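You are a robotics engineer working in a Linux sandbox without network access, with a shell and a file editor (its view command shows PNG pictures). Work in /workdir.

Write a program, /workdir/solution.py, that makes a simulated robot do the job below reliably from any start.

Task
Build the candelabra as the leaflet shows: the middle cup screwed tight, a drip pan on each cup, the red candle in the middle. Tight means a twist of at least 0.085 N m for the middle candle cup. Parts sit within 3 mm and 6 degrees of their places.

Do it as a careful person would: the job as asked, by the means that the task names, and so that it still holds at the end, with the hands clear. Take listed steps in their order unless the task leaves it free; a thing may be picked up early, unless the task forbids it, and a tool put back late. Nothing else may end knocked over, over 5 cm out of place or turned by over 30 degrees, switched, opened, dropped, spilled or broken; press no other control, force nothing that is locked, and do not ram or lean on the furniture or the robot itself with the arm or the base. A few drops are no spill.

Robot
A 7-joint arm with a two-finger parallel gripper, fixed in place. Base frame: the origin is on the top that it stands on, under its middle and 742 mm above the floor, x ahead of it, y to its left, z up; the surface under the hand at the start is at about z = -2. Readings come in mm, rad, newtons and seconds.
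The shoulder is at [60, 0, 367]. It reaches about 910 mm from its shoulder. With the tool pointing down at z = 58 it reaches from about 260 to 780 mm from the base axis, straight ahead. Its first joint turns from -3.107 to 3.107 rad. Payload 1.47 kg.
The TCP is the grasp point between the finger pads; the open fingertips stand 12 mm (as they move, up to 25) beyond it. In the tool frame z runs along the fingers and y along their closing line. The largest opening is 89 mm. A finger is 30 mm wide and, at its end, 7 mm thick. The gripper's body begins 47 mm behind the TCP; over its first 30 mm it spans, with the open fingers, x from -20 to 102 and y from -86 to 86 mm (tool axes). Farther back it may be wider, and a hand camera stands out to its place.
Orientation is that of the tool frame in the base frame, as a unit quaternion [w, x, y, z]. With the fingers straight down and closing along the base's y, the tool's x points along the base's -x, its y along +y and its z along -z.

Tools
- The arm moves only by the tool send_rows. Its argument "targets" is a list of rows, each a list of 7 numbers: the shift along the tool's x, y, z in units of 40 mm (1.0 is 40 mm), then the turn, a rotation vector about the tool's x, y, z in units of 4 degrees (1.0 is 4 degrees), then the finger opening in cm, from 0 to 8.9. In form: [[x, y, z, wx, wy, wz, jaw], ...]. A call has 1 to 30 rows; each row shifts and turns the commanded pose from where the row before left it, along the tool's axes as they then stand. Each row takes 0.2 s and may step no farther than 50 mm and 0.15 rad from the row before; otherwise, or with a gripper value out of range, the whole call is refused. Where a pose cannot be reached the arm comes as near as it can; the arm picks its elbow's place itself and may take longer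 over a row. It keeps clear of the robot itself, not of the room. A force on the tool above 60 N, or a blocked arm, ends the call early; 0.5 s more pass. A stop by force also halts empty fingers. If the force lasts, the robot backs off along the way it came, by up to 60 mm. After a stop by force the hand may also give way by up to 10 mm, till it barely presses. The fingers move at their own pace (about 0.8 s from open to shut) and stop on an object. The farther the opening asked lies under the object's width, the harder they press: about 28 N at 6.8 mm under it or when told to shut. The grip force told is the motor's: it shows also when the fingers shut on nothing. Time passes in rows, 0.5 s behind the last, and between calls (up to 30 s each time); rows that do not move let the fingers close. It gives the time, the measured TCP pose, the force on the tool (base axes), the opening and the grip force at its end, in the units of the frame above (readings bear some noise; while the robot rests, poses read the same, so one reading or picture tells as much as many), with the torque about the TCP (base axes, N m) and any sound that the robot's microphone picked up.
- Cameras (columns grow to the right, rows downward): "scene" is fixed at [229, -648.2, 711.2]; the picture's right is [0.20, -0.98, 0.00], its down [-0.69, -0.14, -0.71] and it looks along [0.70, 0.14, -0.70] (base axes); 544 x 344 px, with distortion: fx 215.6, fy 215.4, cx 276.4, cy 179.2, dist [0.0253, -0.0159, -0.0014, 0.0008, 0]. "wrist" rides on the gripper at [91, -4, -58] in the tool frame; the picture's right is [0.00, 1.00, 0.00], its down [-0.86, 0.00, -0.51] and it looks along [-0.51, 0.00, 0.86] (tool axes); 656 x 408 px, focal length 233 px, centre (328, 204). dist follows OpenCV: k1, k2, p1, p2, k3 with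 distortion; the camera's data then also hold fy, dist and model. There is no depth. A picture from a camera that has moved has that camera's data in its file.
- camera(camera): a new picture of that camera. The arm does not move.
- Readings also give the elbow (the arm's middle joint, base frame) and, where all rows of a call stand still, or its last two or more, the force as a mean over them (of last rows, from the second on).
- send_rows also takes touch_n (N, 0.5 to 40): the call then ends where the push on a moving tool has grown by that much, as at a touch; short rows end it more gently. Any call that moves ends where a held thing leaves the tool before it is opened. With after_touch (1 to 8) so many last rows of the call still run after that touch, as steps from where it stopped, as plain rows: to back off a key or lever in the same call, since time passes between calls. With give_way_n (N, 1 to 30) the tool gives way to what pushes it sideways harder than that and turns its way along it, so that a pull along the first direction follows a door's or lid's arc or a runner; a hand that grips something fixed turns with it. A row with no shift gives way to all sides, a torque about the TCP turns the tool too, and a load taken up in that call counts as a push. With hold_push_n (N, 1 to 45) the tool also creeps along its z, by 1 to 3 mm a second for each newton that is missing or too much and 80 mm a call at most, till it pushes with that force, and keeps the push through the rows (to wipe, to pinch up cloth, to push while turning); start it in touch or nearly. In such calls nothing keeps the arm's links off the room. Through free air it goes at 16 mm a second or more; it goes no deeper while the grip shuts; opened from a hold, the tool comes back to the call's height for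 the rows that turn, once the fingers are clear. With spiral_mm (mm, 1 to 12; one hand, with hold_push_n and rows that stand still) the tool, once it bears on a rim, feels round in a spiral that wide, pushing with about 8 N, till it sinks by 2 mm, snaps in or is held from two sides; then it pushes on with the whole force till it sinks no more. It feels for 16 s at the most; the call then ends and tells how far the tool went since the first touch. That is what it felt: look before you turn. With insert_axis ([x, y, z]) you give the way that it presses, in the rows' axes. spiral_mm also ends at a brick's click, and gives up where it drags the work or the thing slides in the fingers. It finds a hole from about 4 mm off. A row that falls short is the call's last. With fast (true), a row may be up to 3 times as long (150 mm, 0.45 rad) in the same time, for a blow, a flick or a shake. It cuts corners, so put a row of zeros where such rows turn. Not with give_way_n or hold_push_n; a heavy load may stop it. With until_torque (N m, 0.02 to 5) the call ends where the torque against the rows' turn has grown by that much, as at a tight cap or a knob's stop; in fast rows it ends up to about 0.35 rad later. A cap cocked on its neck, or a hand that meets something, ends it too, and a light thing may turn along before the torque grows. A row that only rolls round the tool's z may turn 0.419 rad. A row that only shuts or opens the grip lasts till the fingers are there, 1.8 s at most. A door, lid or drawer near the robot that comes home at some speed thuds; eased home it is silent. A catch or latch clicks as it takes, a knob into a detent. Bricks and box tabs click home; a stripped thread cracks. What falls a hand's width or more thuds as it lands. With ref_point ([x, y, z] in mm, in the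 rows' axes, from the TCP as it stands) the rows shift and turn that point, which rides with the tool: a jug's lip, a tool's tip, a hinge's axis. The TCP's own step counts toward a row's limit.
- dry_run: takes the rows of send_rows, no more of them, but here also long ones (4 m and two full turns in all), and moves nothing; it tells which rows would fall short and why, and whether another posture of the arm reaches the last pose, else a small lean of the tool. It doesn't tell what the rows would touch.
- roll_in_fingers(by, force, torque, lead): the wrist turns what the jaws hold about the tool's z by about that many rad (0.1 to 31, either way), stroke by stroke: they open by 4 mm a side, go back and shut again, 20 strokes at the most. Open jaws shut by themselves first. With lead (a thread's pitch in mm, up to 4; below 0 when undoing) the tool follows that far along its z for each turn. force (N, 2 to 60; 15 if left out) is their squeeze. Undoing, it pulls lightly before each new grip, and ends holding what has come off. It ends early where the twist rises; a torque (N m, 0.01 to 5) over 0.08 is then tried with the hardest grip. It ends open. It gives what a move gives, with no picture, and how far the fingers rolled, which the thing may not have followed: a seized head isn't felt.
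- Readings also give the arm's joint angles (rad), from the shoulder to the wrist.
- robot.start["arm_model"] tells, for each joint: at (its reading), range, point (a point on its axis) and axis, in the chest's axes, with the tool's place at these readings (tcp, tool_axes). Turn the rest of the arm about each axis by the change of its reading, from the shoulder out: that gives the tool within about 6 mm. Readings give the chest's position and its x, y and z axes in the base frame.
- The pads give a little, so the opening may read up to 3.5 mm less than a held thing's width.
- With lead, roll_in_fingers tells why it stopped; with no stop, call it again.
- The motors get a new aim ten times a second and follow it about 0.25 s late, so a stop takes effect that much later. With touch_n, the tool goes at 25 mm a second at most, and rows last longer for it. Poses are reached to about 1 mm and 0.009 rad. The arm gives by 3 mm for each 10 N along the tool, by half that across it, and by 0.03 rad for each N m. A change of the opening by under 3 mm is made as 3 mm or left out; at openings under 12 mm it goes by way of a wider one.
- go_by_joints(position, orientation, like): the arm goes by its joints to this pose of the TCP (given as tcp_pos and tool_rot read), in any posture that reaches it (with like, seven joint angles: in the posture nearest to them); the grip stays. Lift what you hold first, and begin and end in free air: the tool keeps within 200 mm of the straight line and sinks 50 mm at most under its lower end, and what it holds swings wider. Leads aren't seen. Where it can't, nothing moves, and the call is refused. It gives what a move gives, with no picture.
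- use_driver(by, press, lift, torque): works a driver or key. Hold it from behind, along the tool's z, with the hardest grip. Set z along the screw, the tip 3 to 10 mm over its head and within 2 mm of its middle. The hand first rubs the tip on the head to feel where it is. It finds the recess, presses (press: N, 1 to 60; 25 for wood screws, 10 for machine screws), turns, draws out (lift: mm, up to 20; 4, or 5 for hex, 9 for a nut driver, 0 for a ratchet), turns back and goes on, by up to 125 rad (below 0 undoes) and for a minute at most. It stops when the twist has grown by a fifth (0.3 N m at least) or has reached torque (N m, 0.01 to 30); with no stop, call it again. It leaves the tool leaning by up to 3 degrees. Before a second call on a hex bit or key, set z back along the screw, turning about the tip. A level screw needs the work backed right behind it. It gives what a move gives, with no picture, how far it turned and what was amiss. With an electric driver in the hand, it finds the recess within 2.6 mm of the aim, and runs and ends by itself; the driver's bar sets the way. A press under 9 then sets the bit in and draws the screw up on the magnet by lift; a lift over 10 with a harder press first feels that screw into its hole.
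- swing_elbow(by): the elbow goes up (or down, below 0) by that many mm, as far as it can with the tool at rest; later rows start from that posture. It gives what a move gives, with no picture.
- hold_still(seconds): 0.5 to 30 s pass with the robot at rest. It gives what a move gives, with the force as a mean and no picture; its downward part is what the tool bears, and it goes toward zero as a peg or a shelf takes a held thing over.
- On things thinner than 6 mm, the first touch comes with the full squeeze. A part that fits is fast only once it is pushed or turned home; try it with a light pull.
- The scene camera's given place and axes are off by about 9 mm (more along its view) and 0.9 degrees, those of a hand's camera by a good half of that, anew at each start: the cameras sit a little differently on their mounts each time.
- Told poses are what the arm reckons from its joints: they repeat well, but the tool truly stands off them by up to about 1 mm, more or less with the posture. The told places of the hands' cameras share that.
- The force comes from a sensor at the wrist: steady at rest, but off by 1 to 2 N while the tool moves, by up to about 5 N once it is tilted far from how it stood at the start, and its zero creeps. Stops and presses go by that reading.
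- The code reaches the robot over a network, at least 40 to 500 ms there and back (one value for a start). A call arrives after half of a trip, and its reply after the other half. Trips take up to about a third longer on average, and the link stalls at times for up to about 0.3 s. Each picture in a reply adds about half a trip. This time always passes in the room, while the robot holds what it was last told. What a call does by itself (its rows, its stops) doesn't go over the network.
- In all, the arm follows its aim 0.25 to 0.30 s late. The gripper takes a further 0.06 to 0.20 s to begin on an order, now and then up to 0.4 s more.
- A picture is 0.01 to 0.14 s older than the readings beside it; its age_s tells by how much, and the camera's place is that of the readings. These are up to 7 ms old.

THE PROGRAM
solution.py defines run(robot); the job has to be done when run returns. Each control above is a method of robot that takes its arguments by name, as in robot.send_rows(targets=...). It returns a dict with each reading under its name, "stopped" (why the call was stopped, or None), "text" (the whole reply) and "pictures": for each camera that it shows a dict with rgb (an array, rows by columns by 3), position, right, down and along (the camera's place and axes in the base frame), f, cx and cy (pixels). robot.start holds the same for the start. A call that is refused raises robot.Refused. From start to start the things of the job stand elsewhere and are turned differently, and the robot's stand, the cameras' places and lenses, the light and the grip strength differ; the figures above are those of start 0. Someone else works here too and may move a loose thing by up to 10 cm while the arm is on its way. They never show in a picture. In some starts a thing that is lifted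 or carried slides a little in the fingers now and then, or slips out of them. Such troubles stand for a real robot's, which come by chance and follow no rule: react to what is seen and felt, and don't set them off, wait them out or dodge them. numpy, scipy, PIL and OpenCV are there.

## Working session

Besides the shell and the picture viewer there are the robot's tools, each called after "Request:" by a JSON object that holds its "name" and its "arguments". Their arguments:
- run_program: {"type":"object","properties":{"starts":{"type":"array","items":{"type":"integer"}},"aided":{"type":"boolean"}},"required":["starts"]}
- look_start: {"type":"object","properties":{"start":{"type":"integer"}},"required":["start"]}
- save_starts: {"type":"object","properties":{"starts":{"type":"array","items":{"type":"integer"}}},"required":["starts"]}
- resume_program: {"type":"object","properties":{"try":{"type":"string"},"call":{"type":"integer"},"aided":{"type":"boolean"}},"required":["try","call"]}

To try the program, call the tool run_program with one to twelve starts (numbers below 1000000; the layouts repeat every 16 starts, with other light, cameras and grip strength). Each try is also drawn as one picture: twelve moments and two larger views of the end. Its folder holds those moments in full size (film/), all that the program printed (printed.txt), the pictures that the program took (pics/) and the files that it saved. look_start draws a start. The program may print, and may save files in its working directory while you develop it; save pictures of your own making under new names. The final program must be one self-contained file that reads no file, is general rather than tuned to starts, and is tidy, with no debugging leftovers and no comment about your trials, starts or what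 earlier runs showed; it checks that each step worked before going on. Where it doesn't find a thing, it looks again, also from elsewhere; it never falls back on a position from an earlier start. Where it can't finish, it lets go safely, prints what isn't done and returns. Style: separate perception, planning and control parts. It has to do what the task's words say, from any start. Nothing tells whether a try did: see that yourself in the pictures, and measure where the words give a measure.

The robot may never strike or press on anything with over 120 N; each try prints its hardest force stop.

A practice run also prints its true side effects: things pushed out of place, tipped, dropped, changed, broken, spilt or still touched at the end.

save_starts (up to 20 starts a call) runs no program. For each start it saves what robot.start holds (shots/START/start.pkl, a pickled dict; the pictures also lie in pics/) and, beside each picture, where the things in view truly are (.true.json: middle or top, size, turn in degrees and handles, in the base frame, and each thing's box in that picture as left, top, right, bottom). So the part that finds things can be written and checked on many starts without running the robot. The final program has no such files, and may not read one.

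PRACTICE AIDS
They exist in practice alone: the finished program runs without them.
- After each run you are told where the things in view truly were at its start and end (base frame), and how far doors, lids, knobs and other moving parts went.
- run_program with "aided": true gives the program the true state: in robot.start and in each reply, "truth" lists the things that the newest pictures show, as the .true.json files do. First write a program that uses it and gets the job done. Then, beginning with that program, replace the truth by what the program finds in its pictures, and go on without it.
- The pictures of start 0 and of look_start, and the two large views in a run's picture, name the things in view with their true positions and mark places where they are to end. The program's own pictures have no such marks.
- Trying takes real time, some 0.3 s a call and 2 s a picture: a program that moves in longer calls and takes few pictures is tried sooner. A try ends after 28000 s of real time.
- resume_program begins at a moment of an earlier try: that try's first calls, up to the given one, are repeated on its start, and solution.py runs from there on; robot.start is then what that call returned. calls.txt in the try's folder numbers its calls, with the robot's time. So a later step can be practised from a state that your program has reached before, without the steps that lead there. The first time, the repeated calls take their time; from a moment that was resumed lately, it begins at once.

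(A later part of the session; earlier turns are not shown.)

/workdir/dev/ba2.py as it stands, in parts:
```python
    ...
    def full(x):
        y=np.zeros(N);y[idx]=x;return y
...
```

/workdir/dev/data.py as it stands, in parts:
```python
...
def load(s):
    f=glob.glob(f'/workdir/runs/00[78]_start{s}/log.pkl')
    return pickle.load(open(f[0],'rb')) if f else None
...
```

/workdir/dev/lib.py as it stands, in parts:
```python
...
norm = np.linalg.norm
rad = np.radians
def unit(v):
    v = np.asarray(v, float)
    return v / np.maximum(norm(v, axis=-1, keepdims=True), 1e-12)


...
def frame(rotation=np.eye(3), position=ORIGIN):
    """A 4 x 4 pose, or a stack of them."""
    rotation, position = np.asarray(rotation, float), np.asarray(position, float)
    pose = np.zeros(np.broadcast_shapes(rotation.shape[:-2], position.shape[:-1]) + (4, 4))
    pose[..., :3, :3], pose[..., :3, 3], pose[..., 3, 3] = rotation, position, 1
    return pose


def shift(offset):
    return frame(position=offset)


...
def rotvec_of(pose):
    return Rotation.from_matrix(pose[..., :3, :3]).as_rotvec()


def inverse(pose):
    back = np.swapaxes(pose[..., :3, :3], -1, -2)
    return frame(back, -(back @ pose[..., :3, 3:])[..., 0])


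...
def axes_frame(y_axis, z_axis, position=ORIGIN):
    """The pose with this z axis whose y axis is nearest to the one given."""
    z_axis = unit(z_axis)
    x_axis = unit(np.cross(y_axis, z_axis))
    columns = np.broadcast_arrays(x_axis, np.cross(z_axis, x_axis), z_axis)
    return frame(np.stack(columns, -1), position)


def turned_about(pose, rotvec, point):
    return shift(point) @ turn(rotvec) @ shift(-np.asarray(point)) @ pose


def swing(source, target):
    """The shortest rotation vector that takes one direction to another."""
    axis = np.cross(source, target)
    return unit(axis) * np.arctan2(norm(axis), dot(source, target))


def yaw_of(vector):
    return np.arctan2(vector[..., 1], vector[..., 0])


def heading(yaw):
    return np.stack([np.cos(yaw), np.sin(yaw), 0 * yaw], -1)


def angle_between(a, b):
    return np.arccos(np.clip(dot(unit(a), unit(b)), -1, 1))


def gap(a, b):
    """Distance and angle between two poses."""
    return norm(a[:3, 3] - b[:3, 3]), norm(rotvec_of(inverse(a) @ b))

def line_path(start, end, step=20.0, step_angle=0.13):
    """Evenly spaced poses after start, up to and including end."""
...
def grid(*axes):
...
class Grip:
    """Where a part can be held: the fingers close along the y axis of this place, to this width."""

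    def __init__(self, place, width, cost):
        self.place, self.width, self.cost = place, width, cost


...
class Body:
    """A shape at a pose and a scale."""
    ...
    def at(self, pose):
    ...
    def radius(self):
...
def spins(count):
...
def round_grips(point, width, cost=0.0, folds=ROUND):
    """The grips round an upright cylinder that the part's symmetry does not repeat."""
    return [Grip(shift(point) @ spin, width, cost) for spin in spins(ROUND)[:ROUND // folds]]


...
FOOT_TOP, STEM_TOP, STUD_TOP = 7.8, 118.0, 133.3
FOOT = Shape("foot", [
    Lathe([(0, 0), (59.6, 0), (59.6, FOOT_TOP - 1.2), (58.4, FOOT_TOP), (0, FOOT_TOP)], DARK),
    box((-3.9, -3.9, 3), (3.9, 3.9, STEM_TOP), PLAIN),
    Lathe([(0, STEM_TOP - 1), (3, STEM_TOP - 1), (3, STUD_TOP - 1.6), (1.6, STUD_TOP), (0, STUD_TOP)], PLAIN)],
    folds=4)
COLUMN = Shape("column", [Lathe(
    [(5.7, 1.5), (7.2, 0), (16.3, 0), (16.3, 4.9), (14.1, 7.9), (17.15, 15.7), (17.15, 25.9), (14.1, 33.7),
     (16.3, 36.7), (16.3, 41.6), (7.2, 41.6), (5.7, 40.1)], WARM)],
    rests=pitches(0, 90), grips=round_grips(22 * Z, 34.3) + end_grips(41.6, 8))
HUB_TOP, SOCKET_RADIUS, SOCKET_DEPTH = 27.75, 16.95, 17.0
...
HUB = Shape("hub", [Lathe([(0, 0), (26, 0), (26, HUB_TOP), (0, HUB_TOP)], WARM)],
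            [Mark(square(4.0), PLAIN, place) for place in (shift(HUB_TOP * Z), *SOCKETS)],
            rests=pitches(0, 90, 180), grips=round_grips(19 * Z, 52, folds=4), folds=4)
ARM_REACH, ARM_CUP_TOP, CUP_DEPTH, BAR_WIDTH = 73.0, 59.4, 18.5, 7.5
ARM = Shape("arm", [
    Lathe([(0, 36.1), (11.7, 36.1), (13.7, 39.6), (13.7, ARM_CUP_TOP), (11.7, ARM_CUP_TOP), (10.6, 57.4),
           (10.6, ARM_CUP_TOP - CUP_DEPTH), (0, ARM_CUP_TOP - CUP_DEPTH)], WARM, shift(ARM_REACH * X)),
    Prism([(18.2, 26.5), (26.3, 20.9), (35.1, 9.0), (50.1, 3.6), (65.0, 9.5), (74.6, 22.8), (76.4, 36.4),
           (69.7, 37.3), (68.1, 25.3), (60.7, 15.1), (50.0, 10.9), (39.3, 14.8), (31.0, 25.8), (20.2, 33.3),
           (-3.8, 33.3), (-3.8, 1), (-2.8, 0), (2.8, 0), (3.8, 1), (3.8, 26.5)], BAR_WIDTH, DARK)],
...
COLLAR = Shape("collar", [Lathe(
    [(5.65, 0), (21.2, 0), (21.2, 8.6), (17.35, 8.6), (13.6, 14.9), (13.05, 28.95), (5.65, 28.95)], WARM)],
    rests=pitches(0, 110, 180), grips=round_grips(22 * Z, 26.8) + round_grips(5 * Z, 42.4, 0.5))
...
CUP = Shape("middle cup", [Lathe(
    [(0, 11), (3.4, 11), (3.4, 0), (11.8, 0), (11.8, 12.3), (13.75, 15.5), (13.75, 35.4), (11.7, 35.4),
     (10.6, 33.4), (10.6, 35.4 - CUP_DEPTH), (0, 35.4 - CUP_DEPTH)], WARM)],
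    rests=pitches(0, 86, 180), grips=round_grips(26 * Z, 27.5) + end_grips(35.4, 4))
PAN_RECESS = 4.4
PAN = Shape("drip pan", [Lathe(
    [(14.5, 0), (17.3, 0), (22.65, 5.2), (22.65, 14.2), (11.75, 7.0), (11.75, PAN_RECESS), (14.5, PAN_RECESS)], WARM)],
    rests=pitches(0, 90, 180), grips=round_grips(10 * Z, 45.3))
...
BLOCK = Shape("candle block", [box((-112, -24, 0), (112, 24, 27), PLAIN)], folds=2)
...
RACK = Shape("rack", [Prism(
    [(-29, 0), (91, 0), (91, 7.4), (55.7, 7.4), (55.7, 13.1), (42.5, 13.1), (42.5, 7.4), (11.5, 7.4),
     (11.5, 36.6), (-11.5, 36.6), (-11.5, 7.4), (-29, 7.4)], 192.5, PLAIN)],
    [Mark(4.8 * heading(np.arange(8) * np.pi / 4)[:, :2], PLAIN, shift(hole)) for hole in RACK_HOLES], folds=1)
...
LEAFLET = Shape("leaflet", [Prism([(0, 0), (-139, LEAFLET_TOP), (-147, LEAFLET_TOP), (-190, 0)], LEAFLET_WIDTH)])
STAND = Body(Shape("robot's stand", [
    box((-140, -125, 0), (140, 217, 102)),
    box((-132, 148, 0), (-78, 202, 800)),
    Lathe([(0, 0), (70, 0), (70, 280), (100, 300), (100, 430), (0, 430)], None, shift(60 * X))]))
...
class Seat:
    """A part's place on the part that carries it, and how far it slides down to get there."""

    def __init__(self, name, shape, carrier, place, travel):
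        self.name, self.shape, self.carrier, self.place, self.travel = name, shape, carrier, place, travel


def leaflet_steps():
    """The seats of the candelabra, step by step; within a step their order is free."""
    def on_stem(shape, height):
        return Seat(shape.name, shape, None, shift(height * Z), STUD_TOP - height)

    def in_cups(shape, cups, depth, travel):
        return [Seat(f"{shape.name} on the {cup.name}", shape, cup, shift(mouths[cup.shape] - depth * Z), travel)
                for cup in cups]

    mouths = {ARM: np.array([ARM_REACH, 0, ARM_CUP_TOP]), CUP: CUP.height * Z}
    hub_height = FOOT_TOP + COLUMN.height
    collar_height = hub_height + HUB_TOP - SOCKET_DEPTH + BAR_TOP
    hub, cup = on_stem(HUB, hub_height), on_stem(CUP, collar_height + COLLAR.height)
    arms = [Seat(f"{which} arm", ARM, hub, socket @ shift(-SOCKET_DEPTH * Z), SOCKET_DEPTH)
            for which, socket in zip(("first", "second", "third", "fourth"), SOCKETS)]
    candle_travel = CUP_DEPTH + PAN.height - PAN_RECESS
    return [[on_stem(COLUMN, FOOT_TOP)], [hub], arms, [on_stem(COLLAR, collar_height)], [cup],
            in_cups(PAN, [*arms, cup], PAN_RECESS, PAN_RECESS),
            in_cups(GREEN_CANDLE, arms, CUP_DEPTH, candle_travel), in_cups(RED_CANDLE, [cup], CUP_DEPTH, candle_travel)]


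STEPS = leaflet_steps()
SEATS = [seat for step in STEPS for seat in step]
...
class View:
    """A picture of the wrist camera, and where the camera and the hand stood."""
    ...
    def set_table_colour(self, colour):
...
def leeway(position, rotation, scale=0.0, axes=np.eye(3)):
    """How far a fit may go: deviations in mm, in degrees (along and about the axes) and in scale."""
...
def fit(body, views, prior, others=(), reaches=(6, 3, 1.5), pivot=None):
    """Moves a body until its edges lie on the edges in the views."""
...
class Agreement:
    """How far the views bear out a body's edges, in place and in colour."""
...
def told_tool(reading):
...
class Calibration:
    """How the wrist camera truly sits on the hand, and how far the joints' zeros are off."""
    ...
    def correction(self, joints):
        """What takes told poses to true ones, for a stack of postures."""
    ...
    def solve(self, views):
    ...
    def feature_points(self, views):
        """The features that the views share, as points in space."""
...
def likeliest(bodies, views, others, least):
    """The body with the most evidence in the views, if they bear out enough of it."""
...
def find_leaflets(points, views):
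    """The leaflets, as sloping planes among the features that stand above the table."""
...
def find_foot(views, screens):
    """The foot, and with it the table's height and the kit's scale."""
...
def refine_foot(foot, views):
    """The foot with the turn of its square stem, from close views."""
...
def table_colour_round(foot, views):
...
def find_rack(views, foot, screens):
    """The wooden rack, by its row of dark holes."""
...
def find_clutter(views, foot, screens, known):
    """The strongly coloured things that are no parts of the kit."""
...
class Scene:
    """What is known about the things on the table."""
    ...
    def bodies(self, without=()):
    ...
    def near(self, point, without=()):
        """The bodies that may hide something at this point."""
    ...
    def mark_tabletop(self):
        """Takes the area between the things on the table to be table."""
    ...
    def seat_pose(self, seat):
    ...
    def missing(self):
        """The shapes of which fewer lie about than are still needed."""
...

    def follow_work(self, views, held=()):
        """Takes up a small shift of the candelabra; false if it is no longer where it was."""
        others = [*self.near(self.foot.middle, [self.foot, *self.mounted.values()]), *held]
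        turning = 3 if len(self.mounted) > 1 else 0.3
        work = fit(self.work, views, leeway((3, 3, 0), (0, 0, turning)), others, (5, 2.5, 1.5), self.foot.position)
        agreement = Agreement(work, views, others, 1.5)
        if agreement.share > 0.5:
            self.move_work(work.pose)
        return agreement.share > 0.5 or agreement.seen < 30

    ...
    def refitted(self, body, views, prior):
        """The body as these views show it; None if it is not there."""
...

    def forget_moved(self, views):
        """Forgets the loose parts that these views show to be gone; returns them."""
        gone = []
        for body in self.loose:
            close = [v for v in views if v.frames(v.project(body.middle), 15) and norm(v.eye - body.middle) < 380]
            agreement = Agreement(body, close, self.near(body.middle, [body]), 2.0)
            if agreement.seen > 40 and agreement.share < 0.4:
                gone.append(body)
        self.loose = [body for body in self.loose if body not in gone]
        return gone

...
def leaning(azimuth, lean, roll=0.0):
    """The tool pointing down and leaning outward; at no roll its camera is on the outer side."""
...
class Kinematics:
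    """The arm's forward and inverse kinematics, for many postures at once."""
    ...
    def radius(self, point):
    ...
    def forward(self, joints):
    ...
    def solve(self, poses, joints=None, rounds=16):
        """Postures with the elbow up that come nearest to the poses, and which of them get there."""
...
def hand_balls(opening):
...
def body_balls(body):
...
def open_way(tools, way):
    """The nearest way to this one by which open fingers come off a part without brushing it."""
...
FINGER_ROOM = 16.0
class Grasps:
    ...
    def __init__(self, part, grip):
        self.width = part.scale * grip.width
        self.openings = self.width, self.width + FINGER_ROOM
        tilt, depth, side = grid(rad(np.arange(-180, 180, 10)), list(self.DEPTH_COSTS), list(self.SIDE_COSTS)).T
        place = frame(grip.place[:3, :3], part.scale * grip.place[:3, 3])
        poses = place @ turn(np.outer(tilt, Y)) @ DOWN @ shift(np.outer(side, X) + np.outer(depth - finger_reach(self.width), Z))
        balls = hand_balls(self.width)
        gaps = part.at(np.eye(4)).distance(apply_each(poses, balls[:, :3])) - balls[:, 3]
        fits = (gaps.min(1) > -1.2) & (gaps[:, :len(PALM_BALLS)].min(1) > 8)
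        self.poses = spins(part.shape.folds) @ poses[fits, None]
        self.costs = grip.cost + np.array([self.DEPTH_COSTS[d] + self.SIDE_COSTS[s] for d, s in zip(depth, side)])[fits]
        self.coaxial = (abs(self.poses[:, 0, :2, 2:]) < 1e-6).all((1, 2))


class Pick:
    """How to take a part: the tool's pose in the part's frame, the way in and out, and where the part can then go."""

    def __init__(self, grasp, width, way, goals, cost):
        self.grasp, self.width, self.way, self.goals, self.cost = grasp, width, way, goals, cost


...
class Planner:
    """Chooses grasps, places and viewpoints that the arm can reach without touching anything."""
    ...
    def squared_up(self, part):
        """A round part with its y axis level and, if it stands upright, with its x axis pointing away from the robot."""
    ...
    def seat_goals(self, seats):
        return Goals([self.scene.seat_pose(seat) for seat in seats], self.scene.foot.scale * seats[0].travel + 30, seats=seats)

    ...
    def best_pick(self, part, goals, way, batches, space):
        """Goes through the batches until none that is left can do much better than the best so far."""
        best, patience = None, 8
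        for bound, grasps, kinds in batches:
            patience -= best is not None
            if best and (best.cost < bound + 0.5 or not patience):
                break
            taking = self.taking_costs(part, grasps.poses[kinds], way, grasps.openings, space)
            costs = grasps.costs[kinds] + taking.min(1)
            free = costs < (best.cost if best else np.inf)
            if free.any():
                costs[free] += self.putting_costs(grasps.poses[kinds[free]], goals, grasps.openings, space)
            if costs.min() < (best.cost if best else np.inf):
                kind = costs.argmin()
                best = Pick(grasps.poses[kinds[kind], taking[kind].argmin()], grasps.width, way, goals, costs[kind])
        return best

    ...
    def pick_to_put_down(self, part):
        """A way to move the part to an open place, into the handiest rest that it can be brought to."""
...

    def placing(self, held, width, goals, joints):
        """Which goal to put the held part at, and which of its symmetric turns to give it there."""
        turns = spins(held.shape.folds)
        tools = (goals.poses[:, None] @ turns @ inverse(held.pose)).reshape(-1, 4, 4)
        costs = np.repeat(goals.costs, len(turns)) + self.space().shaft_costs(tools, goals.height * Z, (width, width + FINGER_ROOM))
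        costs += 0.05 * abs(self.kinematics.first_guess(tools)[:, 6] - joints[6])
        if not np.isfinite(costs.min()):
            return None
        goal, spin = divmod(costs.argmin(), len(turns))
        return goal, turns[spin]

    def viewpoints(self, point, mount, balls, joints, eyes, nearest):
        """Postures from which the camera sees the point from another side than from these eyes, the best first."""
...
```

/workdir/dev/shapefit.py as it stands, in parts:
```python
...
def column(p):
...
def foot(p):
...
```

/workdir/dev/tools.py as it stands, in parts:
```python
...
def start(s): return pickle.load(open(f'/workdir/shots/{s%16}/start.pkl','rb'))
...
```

```bash
cd /workdir; cat > src/38_hold.py <<'E'
class Hold:
    """A part between the fingers, with its pose in the tool's frame."""

    def __init__(self, part, grip):
        place = part.pose @ grip.place
        point = part.point(grip.place[:3, 3])
        self.grip, self.width = grip, part.scale * grip.width
        if grip.round:
            squaring = swing(place[:3, 2], unit(place[:3, 2] * [1, 0, 1]))
        else:
            squaring = swing(place[:3, 1], np.sign(place[1, 1]) * Y)
        self.part = part.at(shift(-point[1] * Y) @ turned_about(part.pose, squaring, point))

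    def body(self, tool):
        return self.part.at(tool @ self.part.pose)

    def fitted(self, view, body, freedom, reaches):
        axes = axes_frame(view.tool[:3, 1], (body.pose @ self.grip.place)[:3, 2])[:3, :3]
        prior = leeway((freedom, 0.1, freedom), (0.2, 2 * freedom, 2 * freedom if self.grip.round else 0.2), axes=axes)
        return fit(body, [view], prior, (), reaches, body.point(self.grip.place[:3, 3]))

    def follow(self, view, others):
        """Takes up how the part now sits in the fingers; returns the share of it that the view bears out."""
        body = self.body(view.tool)
        best = self.fitted(view, body, 1, (3, 1.5, 1.5))
        agreement = Agreement(best, [view], others)
        if agreement.share < 0.75:
            pivot = body.point(self.grip.place[:3, 3])
            slid = [body.at(shift(-drop * unit(Z - view.tool[2, 1] * view.tool[:3, 1]))
                            @ turned_about(body.pose, rad(angle) * view.tool[:3, 1], pivot))
                    for drop, angle in grid([0, 4, 8], [0, -10, 10, -22, 22])]
            best = likeliest([best] + [self.fitted(view, guess, 4, (10, 6, 3, 1.5)) for guess in slid], [view], others, -1)
            agreement = Agreement(best, [view], others)
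        self.part = best.at(inverse(view.tool) @ best.pose)
        return agreement.share
E
cat > src/50_manipulator.py <<'E'
# =====================================================================================
# Control
# =====================================================================================

class Setback(Exception):
    """A step did not work; it may on another try, after another look."""


class Manipulator:
    """Moves the arm and the fingers, in true poses, and knows what they hold."""

    def __init__(self, robot, planner, calibration):
        self.robot, self.planner, self.calibration = robot, planner, calibration
        self.kinematics = planner.kinematics
        self.jaw, self.hold = 89.0, None
        self.take(robot.start)

    def take(self, reading):
        """Takes in a reading; true if the move ran to its end."""
        self.reading = reading
        self.joints, self.opening = np.array(reading["joint angles"]), reading["gripper_width"]
        self.force = np.array(reading["ft_force"])
        self.tool = self.calibration.correction(self.joints[None])[0] @ told_tool(reading)
        if self.hold and self.opening < self.hold.width - 5:
            name, self.hold = self.hold.part.shape.name, None
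            raise Setback(f"the {name} left the fingers")
        return not reading.get("stopped")

    @property
    def held(self):
        return self.hold.body(self.tool)

    @property
    def balls(self):
        hand = hand_balls(round(self.opening))
        return np.vstack([hand, body_balls(self.hold.part)]) if self.hold else hand

    def follow(self, poses, **options):
        """Goes through the poses, one in each row; false if it was stopped on the way."""
        steps = inverse(np.concatenate([[self.tool], poses[:-1]])) @ poses
        rows = np.c_[steps[:, :3, 3] / 40, np.degrees(rotvec_of(steps)) / 4, np.full(len(steps), self.jaw / 10)]
        return all(self.take(self.robot.send_rows(targets=rows[first:first + 30].tolist(), **options))
                   for first in range(0, len(rows), 30))

    def move(self, pose, step=15.0, **options):
        return self.follow(line_path(self.tool, pose, step), **options)

    def move_by(self, offset, step=15.0, **options):
        return self.move(shift(offset) @ self.tool, step, **options)

    def settle(self, pose):
        """Closes in on a near pose until the readings agree with it."""
        for _ in range(4):
            distance, angle = gap(self.tool, pose)
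            if distance < 0.15 and angle < 0.0025:
                break
            self.move(pose)

    def rest(self, seconds=0.5):
        self.take(self.robot.hold_still(seconds=seconds))

    def set_jaw(self, opening):
        self.jaw = float(np.clip(opening, 0, 89))
        self.follow(self.tool[None])

    def swing_to(self, joints):
        """Goes straight through joint space; false if it was stopped."""
        legs = int(np.ceil(abs(joints - self.joints)[:4].max() / 1.1 + 1e-9))
        for posture in np.linspace(self.joints, joints, legs + 1)[1:]:
            pose = self.kinematics.forward(posture[None])[0]
            x, y, z, w = Rotation.from_matrix(pose[:3, :3]).as_quat().tolist()
            try:
                arrived = self.take(self.robot.go_by_joints(position=pose[:3, 3].tolist(), orientation=[w, x, y, z],
                                                            like=posture.tolist()))
            except self.robot.Refused:
                count = 2 + int(abs(posture - self.joints) @ [25, 25, 15, 15, 8, 8, 8])
                arrived = self.follow(self.kinematics.forward(np.linspace(self.joints, posture, count)))
            if not arrived:
                return False
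        return True

    def travel(self, postures):
        """Goes round all obstacles to the first of these postures to which there is a way."""
        space = self.planner.space()
        routes = (space.route(self.joints, posture, self.balls) for posture in postures[:6])
        route = next((route for route in routes if route), None)
        if route is None:
            raise Setback("there is no free way for the arm")
        if not all(self.swing_to(posture) for posture in route):
            raise Setback("the arm was stopped on its way")

    def travel_to(self, pose):
        postures, reached = self.kinematics.solve(pose[None], rounds=30)
        self.travel(postures[reached])

    def view(self):
        self.rest()
        view = View(self.robot.camera(camera="wrist")["pictures"]["wrist"], self.joints, self.opening)
        self.calibration.told_mounts.append(inverse(told_tool(self.reading)) @ view.told)
        self.calibration.place(view)
        return view
E
cat > src/52_observer.py <<'E'
class Observer:
    """Takes the camera to where it is needed and keeps the scene up to date."""

    SURVEY_HEIGHT = 400.0

    def __init__(self, arm):
        self.arm, self.planner, self.scene = arm, arm.planner, arm.planner.scene
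        self.kinematics, self.calibration = arm.kinematics, arm.calibration
        self.table_colour = None
        self.survey_views = []

    def view(self):
        """A picture from where the arm stands; it also shows how a held part sits."""
        view, hold = self.arm.view(), self.arm.hold
        if self.table_colour is not None:
            view.set_table_colour(self.table_colour)
        if hold:
            hold.follow(view, self.scene.near(view.tool[:3, 3]))
            view.hand.append(hold.body(view.tool))
        return view

    def look(self, point, earlier=(), nearest=170):
        eyes = [view.eye for view in earlier]
        self.arm.travel(self.planner.viewpoints(point, self.calibration.mount, self.arm.balls, self.arm.joints, eyes, nearest))
        return self.view()

    def look_round(self, point, count, nearest):
        views = []
        for _ in range(count):
            views.append(self.look(point, views, nearest))
        return views

    def rise(self):
        """Takes the hand up above all things on the table, and away from the robot's own column."""
        position = self.arm.tool[:3, 3]
        outward = max(330 - self.kinematics.radius(position), 0) * heading(self.kinematics.azimuth(position))
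        up = max(self.SURVEY_HEIGHT - position[2], 0) * Z
        self.arm.move_by(0.2 * outward + 0.3 * up, 30)
        self.arm.move_by(0.8 * outward + 0.7 * up, 30)

    def ring(self, radius, lean, azimuths, rolls):
        """Views from high above the table, on an arc round the robot."""
        views = []
        for azimuth, roll in zip(rad(azimuths), itertools.cycle(rad(rolls))):
            position = self.kinematics.shoulder * [1, 1, 0] + radius * heading(azimuth) + self.SURVEY_HEIGHT * Z
            pose = shift(position) @ leaning(azimuth, rad(lean), roll)
            if not self.arm.swing_to(self.kinematics.solve(pose[None])[0][0]):
                break
            views.append(self.view())
        return views

    def survey(self):
        """Finds the foot, the parts and all that is in the way."""
        scene, views = self.scene, self.survey_views
        self.rise()
        for azimuths in (np.linspace(-60, 80, 6), np.linspace(-110, 110, 8), np.linspace(-160, 160, 9)):
            views += self.ring(420, 8, azimuths, (-15, 15)) + self.ring(630, 28, azimuths[::-1], (50, -50))
            self.calibration.solve(views)
            scene.screens = [STAND, *find_leaflets(self.calibration.feature_points(views), views)]
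            scene.foot = find_foot(views, scene.screens)
            if scene.foot:
                break
        else:
            raise Setback("the foot is nowhere to be seen")
        self.table_colour = table_colour_round(scene.foot, views)
        for view in views:
            view.set_table_colour(self.table_colour)
        scene.rack = find_rack(views, scene.foot, scene.screens)
        scene.search(views, scene.foot.position, 500)
        scene.clutter = find_clutter(views, scene.foot, scene.screens, scene.bodies(scene.screens))
        scene.mark_tabletop()

    def find_work(self):
        for nearest in (360, 440):
            if self.scene.find_work(self.look_round(self.scene.foot.position, 3, nearest)):
                return
        raise Setback("the candelabra is no longer to be found")

    def watch_work(self, height, count, nearest=170):
        """So many close views of the candelabra that all show it in the same place."""
        for _ in range(4):
            views = []
            while len(views) < count and (not views or self.scene.follow_work(views[-1:])):
                views.append(self.look(self.scene.foot.point(height * Z), views, nearest))
            if len(views) == count and self.scene.follow_work(views[-1:]):
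                return views
            self.find_work()
        raise Setback("the candelabra does not stay in place")

    def measure_foot(self):
        """Close views of the bare foot sharpen the calibration and show how its stem is turned."""
        views = self.watch_work(0.8 * STEM_TOP, 6, 160)
        self.calibration.solve(self.survey_views + views)
        self.scene.set_foot(refine_foot(self.scene.foot, views))

    def inspect(self, part):
        """The part as two close views show it."""
        scene, views = self.scene, []
        for prior in (leeway((5, 5, 1), 2), leeway(3, 5)):
            views.append(self.look(part.middle, views))
            part = scene.update(part, views, prior)
            if not part:
                raise Setback("a part is not where it was")
        return part

    def search(self, places):
        """Looks round these places, one after the other, until no part is missing."""
        scene = self.scene
        for place in places:
            if scene.missing():
                views = self.look_round(np.r_[place[:2], scene.table], 3, 300)
                scene.forget_moved(views)
                scene.search(views, place, 260)
E
cat > src/54_builder.py <<'E'
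class Builder:
    """Takes the parts one by one to their seats."""

    TOUCH = 3.0

    def __init__(self, robot):
        kinematics = Kinematics(robot.start)
        self.scene = Scene()
        self.planner = Planner(kinematics, self.scene)
        self.arm = Manipulator(robot, self.planner, Calibration(kinematics))
        self.observer = Observer(self.arm)

    def grasp(self, part, pick):
        arm, scene = self.arm, self.scene
        tool = part.pose @ pick.grasp
        way = open_way(tool, pick.way)
        width = part.scale * pick.grip.width
        arm.set_jaw(width + FINGER_ROOM)
        arm.travel_to(shift(way) @ tool)
        for share in (0.5, 0):
            seen = scene.update(part, [self.observer.view()], leeway(0, 0))
            if not seen:
                raise Setback(f"the {part.shape.name} was moved")
            part = seen
            if not arm.move(shift(share * way) @ tool, 4, touch_n=5):
                arm.move(shift(way) @ tool)
                raise Setback("the hand met something")
        arm.settle(tool)
        arm.set_jaw(width - 9)
        scene.loose.remove(part)
        arm.hold = Hold(part.at(inverse(arm.tool) @ part.pose), pick.grip)
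        arm.move_by(pick.way, 10)

    def release(self, height):
        arm = self.arm
        part, width, arm.hold = arm.held, arm.hold.width, None
        arm.set_jaw(width + FINGER_ROOM)
        arm.move_by(open_way(arm.tool, height * Z), 10)
        return part

    def tool_for(self, pose):
        return pose @ inverse(self.arm.hold.part.pose)

    def lower(self, tool, gates):
        """Lowers the held part, slowly near these heights, until it bears on something; returns its height."""
        heights = [self.arm.tool[2, 3] - tool[2, 3]]
        while heights[-1] > -4:
            ahead = min([heights[-1] - gate for gate in gates if heights[-1] > gate - 2], default=0)
            heights.append(heights[-1] - np.clip((ahead - 2) / 2, 0.6, 4))
        self.arm.follow(shift(np.outer(heights[1:], Z)) @ tool, touch_n=self.TOUCH)
        return self.arm.tool[2, 3] - tool[2, 3]

    def put_down(self, goals):
        arm = self.arm
        goal, spin = self.planner.placing(arm.hold, goals, arm.joints)
        pose = goals.poses[goal] @ spin
        arm.travel_to(shift(goals.height * Z) @ self.tool_for(pose))
        self.observer.view()
        tool = self.tool_for(pose)
        arm.move(shift(20 * Z) @ tool, touch_n=5)
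        self.lower(tool, [0])
        self.scene.loose.append(self.release(goals.height))

    def insert(self, seats):
        arm, scene = self.arm, self.scene
        goals = self.planner.seat_goals(seats)
        goal, spin = self.planner.placing(arm.hold, goals, arm.joints)
        seat = seats[goal]
        gates = scene.foot.scale * np.array(seat.gates)
        arm.travel_to(shift(goals.height * Z) @ self.tool_for(scene.seat_pose(seat) @ spin))
        for height in (gates[0] + 10, gates[0] + 3):
            if not scene.follow_seat(seat, [self.observer.view()]):
                self.observer.find_work()
                raise Setback("the candelabra was moved")
            tool = self.tool_for(scene.seat_pose(seat) @ spin)
            arm.settle(shift(height * Z) @ tool)
        height = self.lower(tool, [*gates, 0])
        if height > 3:
            raise Setback(f"the {seat.name} sticks")
        if seat.shape is CUP:
            raise Setback("cup")
        scene.mounted[seat] = self.release(goals.height)
        scene.refit_mounted(seat, self.observer.look_round(scene.mounted[seat].middle, 2, 170))

    def advance(self, seats):
        scene = self.scene
        if not self.arm.hold:
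            part = max((body for body in scene.loose if body.shape is seats[0].shape),
                       key=lambda body: self.planner.kinematics.radius(body.middle))
            self.arm.set_jaw(89)
            part = self.observer.inspect(part)
            part = scene.replace(part, self.planner.squared_up(part))
            pick = self.planner.pick(part, self.planner.seat_goals(seats)) or self.planner.pick_to_put_down(part)
            self.grasp(part, pick)
            if not pick.goals.seats:
                return self.put_down(pick.goals)
        self.insert(seats)
E
python3 - <<'E'
def sub(p,*pairs):
    s=open(p).read()
    for a,b in zip(pairs[::2],pairs[1::2]):
        assert a in s,(p,a);s=s.replace(a,b)
    open(p,'w').write(s)
open('dev/ed.py','w').write('''def sub(p,*pairs):
    p='/workdir/'+p;s=open(p).read()
    for a,b in zip(pairs[::2],pairs[1::2]):
        assert a in s,(p,a);s=s.replace(a,b)
    open(p,'w').write(s)
def between(p,a,b,new):
    p='/workdir/'+p;s=open(p).read();i=s.index(a);j=s.index(b,i+1) if b else len(s)
    open(p,'w').write(s[:i]+new+s[j:])
''')
sub('src/20_solids.py','''    def __init__(self, place, width, cost):
        self.place, self.width, self.cost = place, width, cost''','''    def __init__(self, place, width, cost, is_round=False):
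        self.place, self.width, self.cost, self.round = place, width, cost, is_round''')
sub('src/22_parts.py',"Grip(shift(point) @ spin, width, cost)","Grip(shift(point) @ spin, width, cost, True)")
sub('src/24_leaflet.py','''and how far it slides down to get there."""''','''and the heights above it at which it can catch."""''',
"place, travel):\n        self.name, self.shape, self.carrier, self.place, self.travel = name, shape, carrier, place, travel","place, gates):\n        self.name, self.shape, self.carrier, self.place, self.gates = name, shape, carrier, place, gates",
"STUD_TOP - height)","[STUD_TOP - height, max(STEM_TOP - height, 0)])","depth, travel)","depth, gates)","* Z), travel)","* Z), gates)","* Z), SOCKET_DEPTH)","* Z), [SOCKET_DEPTH])",
"candle_travel = CUP_DEPTH + PAN.height - PAN_RECESS","candle_gates = [CUP_DEPTH + 3, CUP_DEPTH]","candle_travel","candle_gates","PAN_RECESS, PAN_RECESS)","PAN_RECESS, [PAN_RECESS])")
sub('src/44_grasps.py',"seats[0].travel","seats[0].gates[0]","        self.width = part.scale * grip.width","        self.grip, self.width = grip, part.scale * grip.width",
"grasp, width, way, goals, cost):\n        self.grasp, self.width, self.way, self.goals, self.cost = grasp, width,","grasp, grip, way, goals, cost):\n        self.grasp, self.grip, self.way, self.goals, self.cost = grasp, grip,",
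"grasps.width, way, goals, costs[kind]","grasps.grip, way, goals, costs[kind]","def placing(self, held, width, goals, joints):","def placing(self, hold, goals, joints):",
"        turns = spins(held.shape.folds)\n","        held, width = hold.part, hold.width\n        turns = spins(held.shape.folds)\n")
sub('src/36_scene.py','''    def follow_work(self, views, held=()):''','''    def set_foot(self, foot):
        self.foot = foot
        self.loose = [Body(body.shape, body.pose, foot.scale) for body in self.loose]

    def follow_seat(self, seat, views):
        if not self.follow_work(views):
            return False
        if seat.carrier:
            carrier = self.mounted[seat.carrier]
            self.mounted[seat.carrier] = fit(carrier, views, leeway((1, 1, 0.1), (0.2, 0.2, 1)), self.near(carrier.middle, [carrier]), (3, 1.5))
        return True

    def refit_mounted(self, seat, views):
        self.follow_work(views)
        body = self.mounted[seat]
        self.mounted[seat] = fit(body, views, leeway(2, 2), self.near(body.middle, [body]), (4, 2, 1.5))

    def open_seats(self):
        return next((seats for step in STEPS if (seats := [seat for seat in step if seat not in self.mounted])), [])

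    def follow_work(self, views):''',"others = [*self.near(self.foot.middle, [self.foot, *self.mounted.values()]), *held]","others = self.near(self.foot.middle, [self.foot, *self.mounted.values()])",
'''    def forget_moved(''','''    def replace(self, old, new):
        self.loose = [body for body in self.loose if body is not old] + [new] * (new is not None)
        return new

    def update(self, part, views, prior):
        return self.replace(part, self.refitted(part, views, prior))

    def forget_moved(''')
E
cat > dev/debug.py <<'E'
# ---------------- development hooks ----------------
import pickle, time, os, sys, traceback, io
np.set_printoptions(suppress=True, linewidth=200, precision=2)
_LOG = None
def log(*a):
    global _LOG
    _LOG = _LOG or open('log.txt', 'w')
    print(f'[{D.calls}]', *a, file=_LOG, flush=True)
class D:
    calls = 0; truth = []; views = 0; t0 = time.time(); last = None
_STATIC = [FOOT, COLUMN, HUB, ARM, COLLAR, CUP, PAN, *CANDLES, BLOCK, RACK, LEAFLET, STAND, *SEATS]
_STATIC += [g for s in _STATIC[:9] for g in s.grips]
class _P(pickle.Pickler):
    def persistent_id(s, o):
        if isinstance(o, Spy): return 'robot'
        if isinstance(o, (Shape, Seat, Body, Grip)):
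            for i, x in enumerate(_STATIC):
                if x is o: return str(i)
    def reducer_override(s, o):
        if type(o).__name__ in globals() and globals()[type(o).__name__] is type(o) and type(o).__module__ == Body.__module__:
            d = {k: v for k, v in vars(o).items() if k not in ('image', 'colours', 'clear', 'features', 'surface', 'distance_table')}
            if 'known_grasps' in d: d['known_grasps'] = {}
            return eval, (f'__new_{type(o).__name__}',), d
        return NotImplemented
class _U(pickle.Unpickler):
    robot = None
    def persistent_load(s, i): return s.robot if i == 'robot' else _STATIC[int(i)]
    def find_class(s, m, n):
        if n == 'eval': return lambda name: object.__new__(globals()[name[6:]])
        return super().find_class(m, n)
def dump(o, f):
    with open(f, 'wb') as h: _P(h).dump(o)
def undump(f, robot=None):
    u = _U(open(f, 'rb')); u.robot = robot; return u.load()
class Spy:
    def __init__(s, r): s.r = r; s.start = r.start; s.Refused = r.Refused; D.truth = r.start.get('truth', [])
    def __getattr__(s, n):
        def f(**k):
            try: o = getattr(s.r, n)(**k)
            except s.Refused as e: log('REFUSED', n, e); raise
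            D.calls += 1
            if n == 'camera': D.truth = o.get('truth', []); return o
            x = ''
            if n == 'go_by_joints': x = f"dq={abs(np.array(k['like']) - o['joint angles']).max():.2f} dp={norm(np.array(k['position']) - o['tcp_pos']):.1f}"
            elif n == 'send_rows': x = f"n={len(k['targets'])} sum={np.sum(k['targets'], 0)[:3] * 40} { {a: b for a, b in k.items() if a != 'targets'} or ''}"
            elif n != 'hold_still': x = str(k)
            extra = {a: b for a, b in o.items() if a not in ('stopped', 'text', 'clock', 'tcp_pos', 'tool_rot', 'ft_force', 'torque', 'gripper_width', 'gripper_force', 'joint angles', 'elbow', 'pictures', 'truth', 'chest position', 'chest axes')}
            log('   ', n[:4], x, f"t={o['clock']:.0f} p={np.array(o['tcp_pos'])} F={np.array(o['ft_force'])} w={o['gripper_width']}", o['stopped'] or '', extra or '', o['text'] if n == 'roll_in_fingers' or 'spiral_mm' in k else '')
            return o
        return f
def vs_truth(b):
    if not D.truth: return ''
    t = min(D.truth, key=lambda t: norm(b.middle - t['centre']))
    return f"| {t['name']} err={b.middle - t['centre']} tilt={t['tilt']} yaw={t['yaw']}" if norm(b.middle - t['centre']) < 30 else ''
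def show(o):
    if isinstance(o, Body): return f"<{o.shape.name} {o.middle} s={o.scale:.3f} tilt={np.degrees(angle_between(o.axis, Z)):.1f} yaw={np.degrees(yaw_of(o.pose[:3, 0])):.1f} {vs_truth(o)}>"
    if isinstance(o, Seat): return o.name
    if isinstance(o, View): return f'v{o.number}'
    if isinstance(o, Goals): return f'goals{len(o.poses)}'
    if isinstance(o, Pick): return f"Pick(cost={o.cost:.1f} grip={o.grip.place[:3, 3]} z={o.grasp[:3, 2]} x={o.grasp[:3, 0]} way={o.way} {'seat' if o.goals.seats else 'table'})"
    if isinstance(o, (list, tuple)): return '[' + ' '.join(map(show, o)) + ']'
    if isinstance(o, np.ndarray) and o.shape == (4, 4): return f'P{o[:3, 3]}'
    if isinstance(o, np.ndarray) and o.size > 8: return '~'
    if isinstance(o, float): return f'{o:.2f}'
    return str(o)
def trace(cls, *names, after=None, args=True):
    for n in names:
        if not hasattr(cls, n): continue
        def w(s, *a, _f=getattr(cls, n), _n=n, **k):
            t = time.process_time()
            try: r = _f(s, *a, **k)
            except Setback as e: log(_n, 'SETBACK', e); raise
            t = time.process_time() - t
            log(_n, show(a) if args else '', '->', show(r), after(s, *a) if after else '', f'cpu={t:.1f}' if t > 1 else '')
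            return r
        setattr(cls, n, w)
def _view(s, _f=Observer.view):
    v = _f(s); v.number = D.views; D.views += 1; D.last = v
    os.makedirs('v', exist_ok=True); dump((v, s.scene, s.arm.hold, D.truth), f'v/{v.number}.pkl'); log('view', v.number)
    return v
Observer.view = _view
trace(Scene, 'update', 'find_work', 'forget_moved')
trace(Scene, 'search', after=lambda s, *a: f'missing={[x.name for x in s.missing()]}', args=False)
trace(Scene, 'follow_work', 'set_foot', after=lambda s, *a: show(s.foot))
trace(Scene, 'follow_seat', after=lambda s, seat, *a: show(s.seat_pose(seat)))
trace(Scene, 'refit_mounted', after=lambda s, seat, *a: seat in s.mounted and show(s.mounted[seat]) + f' off={s.mounted[seat].position - s.seat_pose(seat)[:3, 3]}')
def _follow(s, v, *a, _f=Hold.follow):
    p = s.part.pose; r = _f(s, v, *a); log('hold', show(r), 'moved', (s.part.pose - p)[:3, 3], 'deg', np.degrees(rotvec_of(s.part.pose @ inverse(p))), show(s.body(v.tool))); return r
Hold.follow = _follow
trace(Planner, 'pick', args=False)
trace(Builder, 'grasp', 'lower', 'release', 'put_down', 'insert', 'screw', 'feel_in')
def _advance(s, *a, _f=Builder.advance):
    log('=== advance', show(a), f'real={time.time() - D.t0:.0f} cpu={time.process_time():.0f}'); keep, s.observer.survey_views = s.observer.survey_views, []
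    dump(s, f'v/state{D.calls}.pkl'); s.observer.survey_views = keep
    return _f(s, *a)
Builder.advance = _advance
E
cat > dev/e7.py <<'E'
def run(robot):
    b = Builder(Spy(robot))
    try:
        b.observer.survey(); b.observer.measure_foot()
        for i in range(12):
            try: b.advance(b.scene.open_seats())
            except Setback as e:
                if 'candelabra' not in str(e): raise
    except Exception as e:
        log(traceback.format_exc()); print(repr(e)); dump(b, f'v/state{D.calls}.pkl')
    print(len(b.scene.mounted), 'mounted', time.time() - D.t0, time.process_time())
E
dev/build.sh dev/lib.py dev/debug.py; dev/build.sh solution.py dev/debug.py dev/e7.py; python3 -c "import solution"
```

```text
(no output)
```

Request:
{"name": "run_program", "arguments": {"starts": [3,7], "aided": true}}

```text
start 3: the program ran to its end; ended at 200 s after 114 calls; force stops 0; side effects: candle column is still touched; picture: runs/010_start3/film.png
truly, at the start (base frame, mm): candelabra foot middle [509.0, 61.0, 63.0], turned 60.0 degrees; wooden column middle [505.0, 248.0, 15.0], turned -97.0 degrees; brass hub middle [713.0, 90.0, 8.0], turned 77.0 degrees; candle arm middle [725.0, -167.0, 29.0], turned 94.0 degrees; candle arm middle [573.0, -90.0, 25.0], turned 178.0 degrees; candle arm middle [829.0, 45.0, 25.0], turned -62.0 degrees; candle arm middle [582.0, -175.0, 25.0], turned 133.0 degrees; flanged wooden collar middle [393.0, 414.0, 9.0], turned -15.0 degrees; drip pan middle [360.0, 0.0, 1.0], turned -121.0 degrees; green candle middle [244.0, 143.0, 54.0], turned 58.0 degrees; drip pan middle [421.0, 265.0, 1.0], turned 137.0 degrees; green candle middle [282.0, 118.0, 54.0], turned -125.0 degrees;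 drip pan middle [342.0, 351.0, 1.0], turned 80.0 degrees; green candle middle [166.0, 194.0, 54.0], turned 29.0 degrees; drip pan middle [361.0, 186.0, 1.0], turned -96.0 degrees; green candle middle [321.0, 93.0, 54.0], turned 80.0 degrees
truly, at the end (base frame, mm): candelabra foot middle [499.0, 129.0, 63.0], turned 60.0 degrees; wooden column middle [499.0, 129.0, 31.0], turned -37.0 degrees; brass hub middle [713.0, 90.0, 8.0], turned 77.0 degrees; candle arm middle [725.0, -167.0, 29.0], turned 94.0 degrees; candle arm middle [573.0, -90.0, 25.0], turned 178.0 degrees; candle arm middle [829.0, 45.0, 25.0], turned -62.0 degrees; candle arm middle [582.0, -175.0, 25.0], turned 133.0 degrees; flanged wooden collar middle [393.0, 414.0, 9.0], turned -15.0 degrees; drip pan middle [360.0, 0.0, 1.0], turned -121.0 degrees; green candle middle [244.0, 143.0, 54.0], turned 58.0 degrees; drip pan middle [421.0, 265.0, 1.0], turned 137.0 degrees; green candle middle [282.0, 118.0, 54.0], turned -125.0 degrees; drip pan middle [342.0, 351.0, 1.0], turned 80.0 degrees; green candle middle [166.0, 194.0, 54.0], turned 29.0 degrees; drip pan middle [361.0, 186.0, 1.0], turned -96.0 degrees; green candle middle [321.0, 93.0, 54.0], turned 80.0 degrees
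Setback('the column sticks')
0 mounted 142.54859042167664 36.060721898

start 7: the program ran to its end; ended at 161 s after 93 calls; force stops 0; side effects: candle column is still touched; picture: runs/010_start7/film.png
truly, at the start (base frame, mm): candelabra foot middle [389.0, 87.0, 61.0], turned -34.0 degrees; wooden column middle [568.0, -151.0, 14.0], turned 153.0 degrees; brass hub middle [545.0, -8.0, 7.0], turned -34.0 degrees; candle arm middle [351.0, -19.0, 24.0], turned 138.0 degrees; candle arm middle [366.0, -376.0, 24.0], turned -114.0 degrees; candle arm middle [186.0, -156.0, 24.0], turned -23.0 degrees; candle arm middle [291.0, -117.0, 33.0], turned -129.0 degrees; flanged wooden collar middle [589.0, -94.0, 7.0], turned -115.0 degrees; drip pan middle [684.0, 1.0, 0.0], turned 3.0 degrees; green candle middle [567.0, 245.0, 52.0], turned 150.0 degrees; drip pan middle [793.0, 182.0, 0.0], turned 13.0 degrees; green candle middle [608.0, 265.0, 52.0], turned -54.0 degrees; drip pan middle [762.0, 291.0, 0.0], turned -125.0 degrees; green candle middle [649.0, 285.0, 52.0], turned -45.0 degrees; drip pan middle [625.0, 144.0, 0.0], turned -162.0 degrees; green candle middle [485.0, 205.0, 52.0], turned -107.0 degrees
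truly, at the end (base frame, mm): candelabra foot middle [389.0, 86.0, 61.0], turned -34.0 degrees; wooden column middle [389.0, 86.0, 30.0], turned -170.0 degrees; brass hub middle [545.0, -8.0, 7.0], turned -34.0 degrees; candle arm middle [351.0, -19.0, 24.0], turned 138.0 degrees; candle arm middle [366.0, -376.0, 24.0], turned -114.0 degrees; candle arm middle [186.0, -156.0, 24.0], turned -23.0 degrees; candle arm middle [291.0, -117.0, 33.0], turned -129.0 degrees; flanged wooden collar middle [589.0, -94.0, 7.0], turned -115.0 degrees; drip pan middle [684.0, 1.0, 0.0], turned 3.0 degrees; green candle middle [567.0, 245.0, 52.0], turned 150.0 degrees; drip pan middle [793.0, 182.0, 0.0], turned 13.0 degrees; green candle middle [608.0, 265.0, 52.0], turned -54.0 degrees; drip pan middle [762.0, 291.0, 0.0], turned -125.0 degrees; green candle middle [649.0, 285.0, 52.0], turned -45.0 degrees; drip pan middle [625.0, 144.0, 0.0], turned -162.0 degrees; green candle middle [485.0, 205.0, 52.0], turned -107.0 degrees
Setback('the column sticks')
0 mounted 119.01173734664917 30.253290994
```

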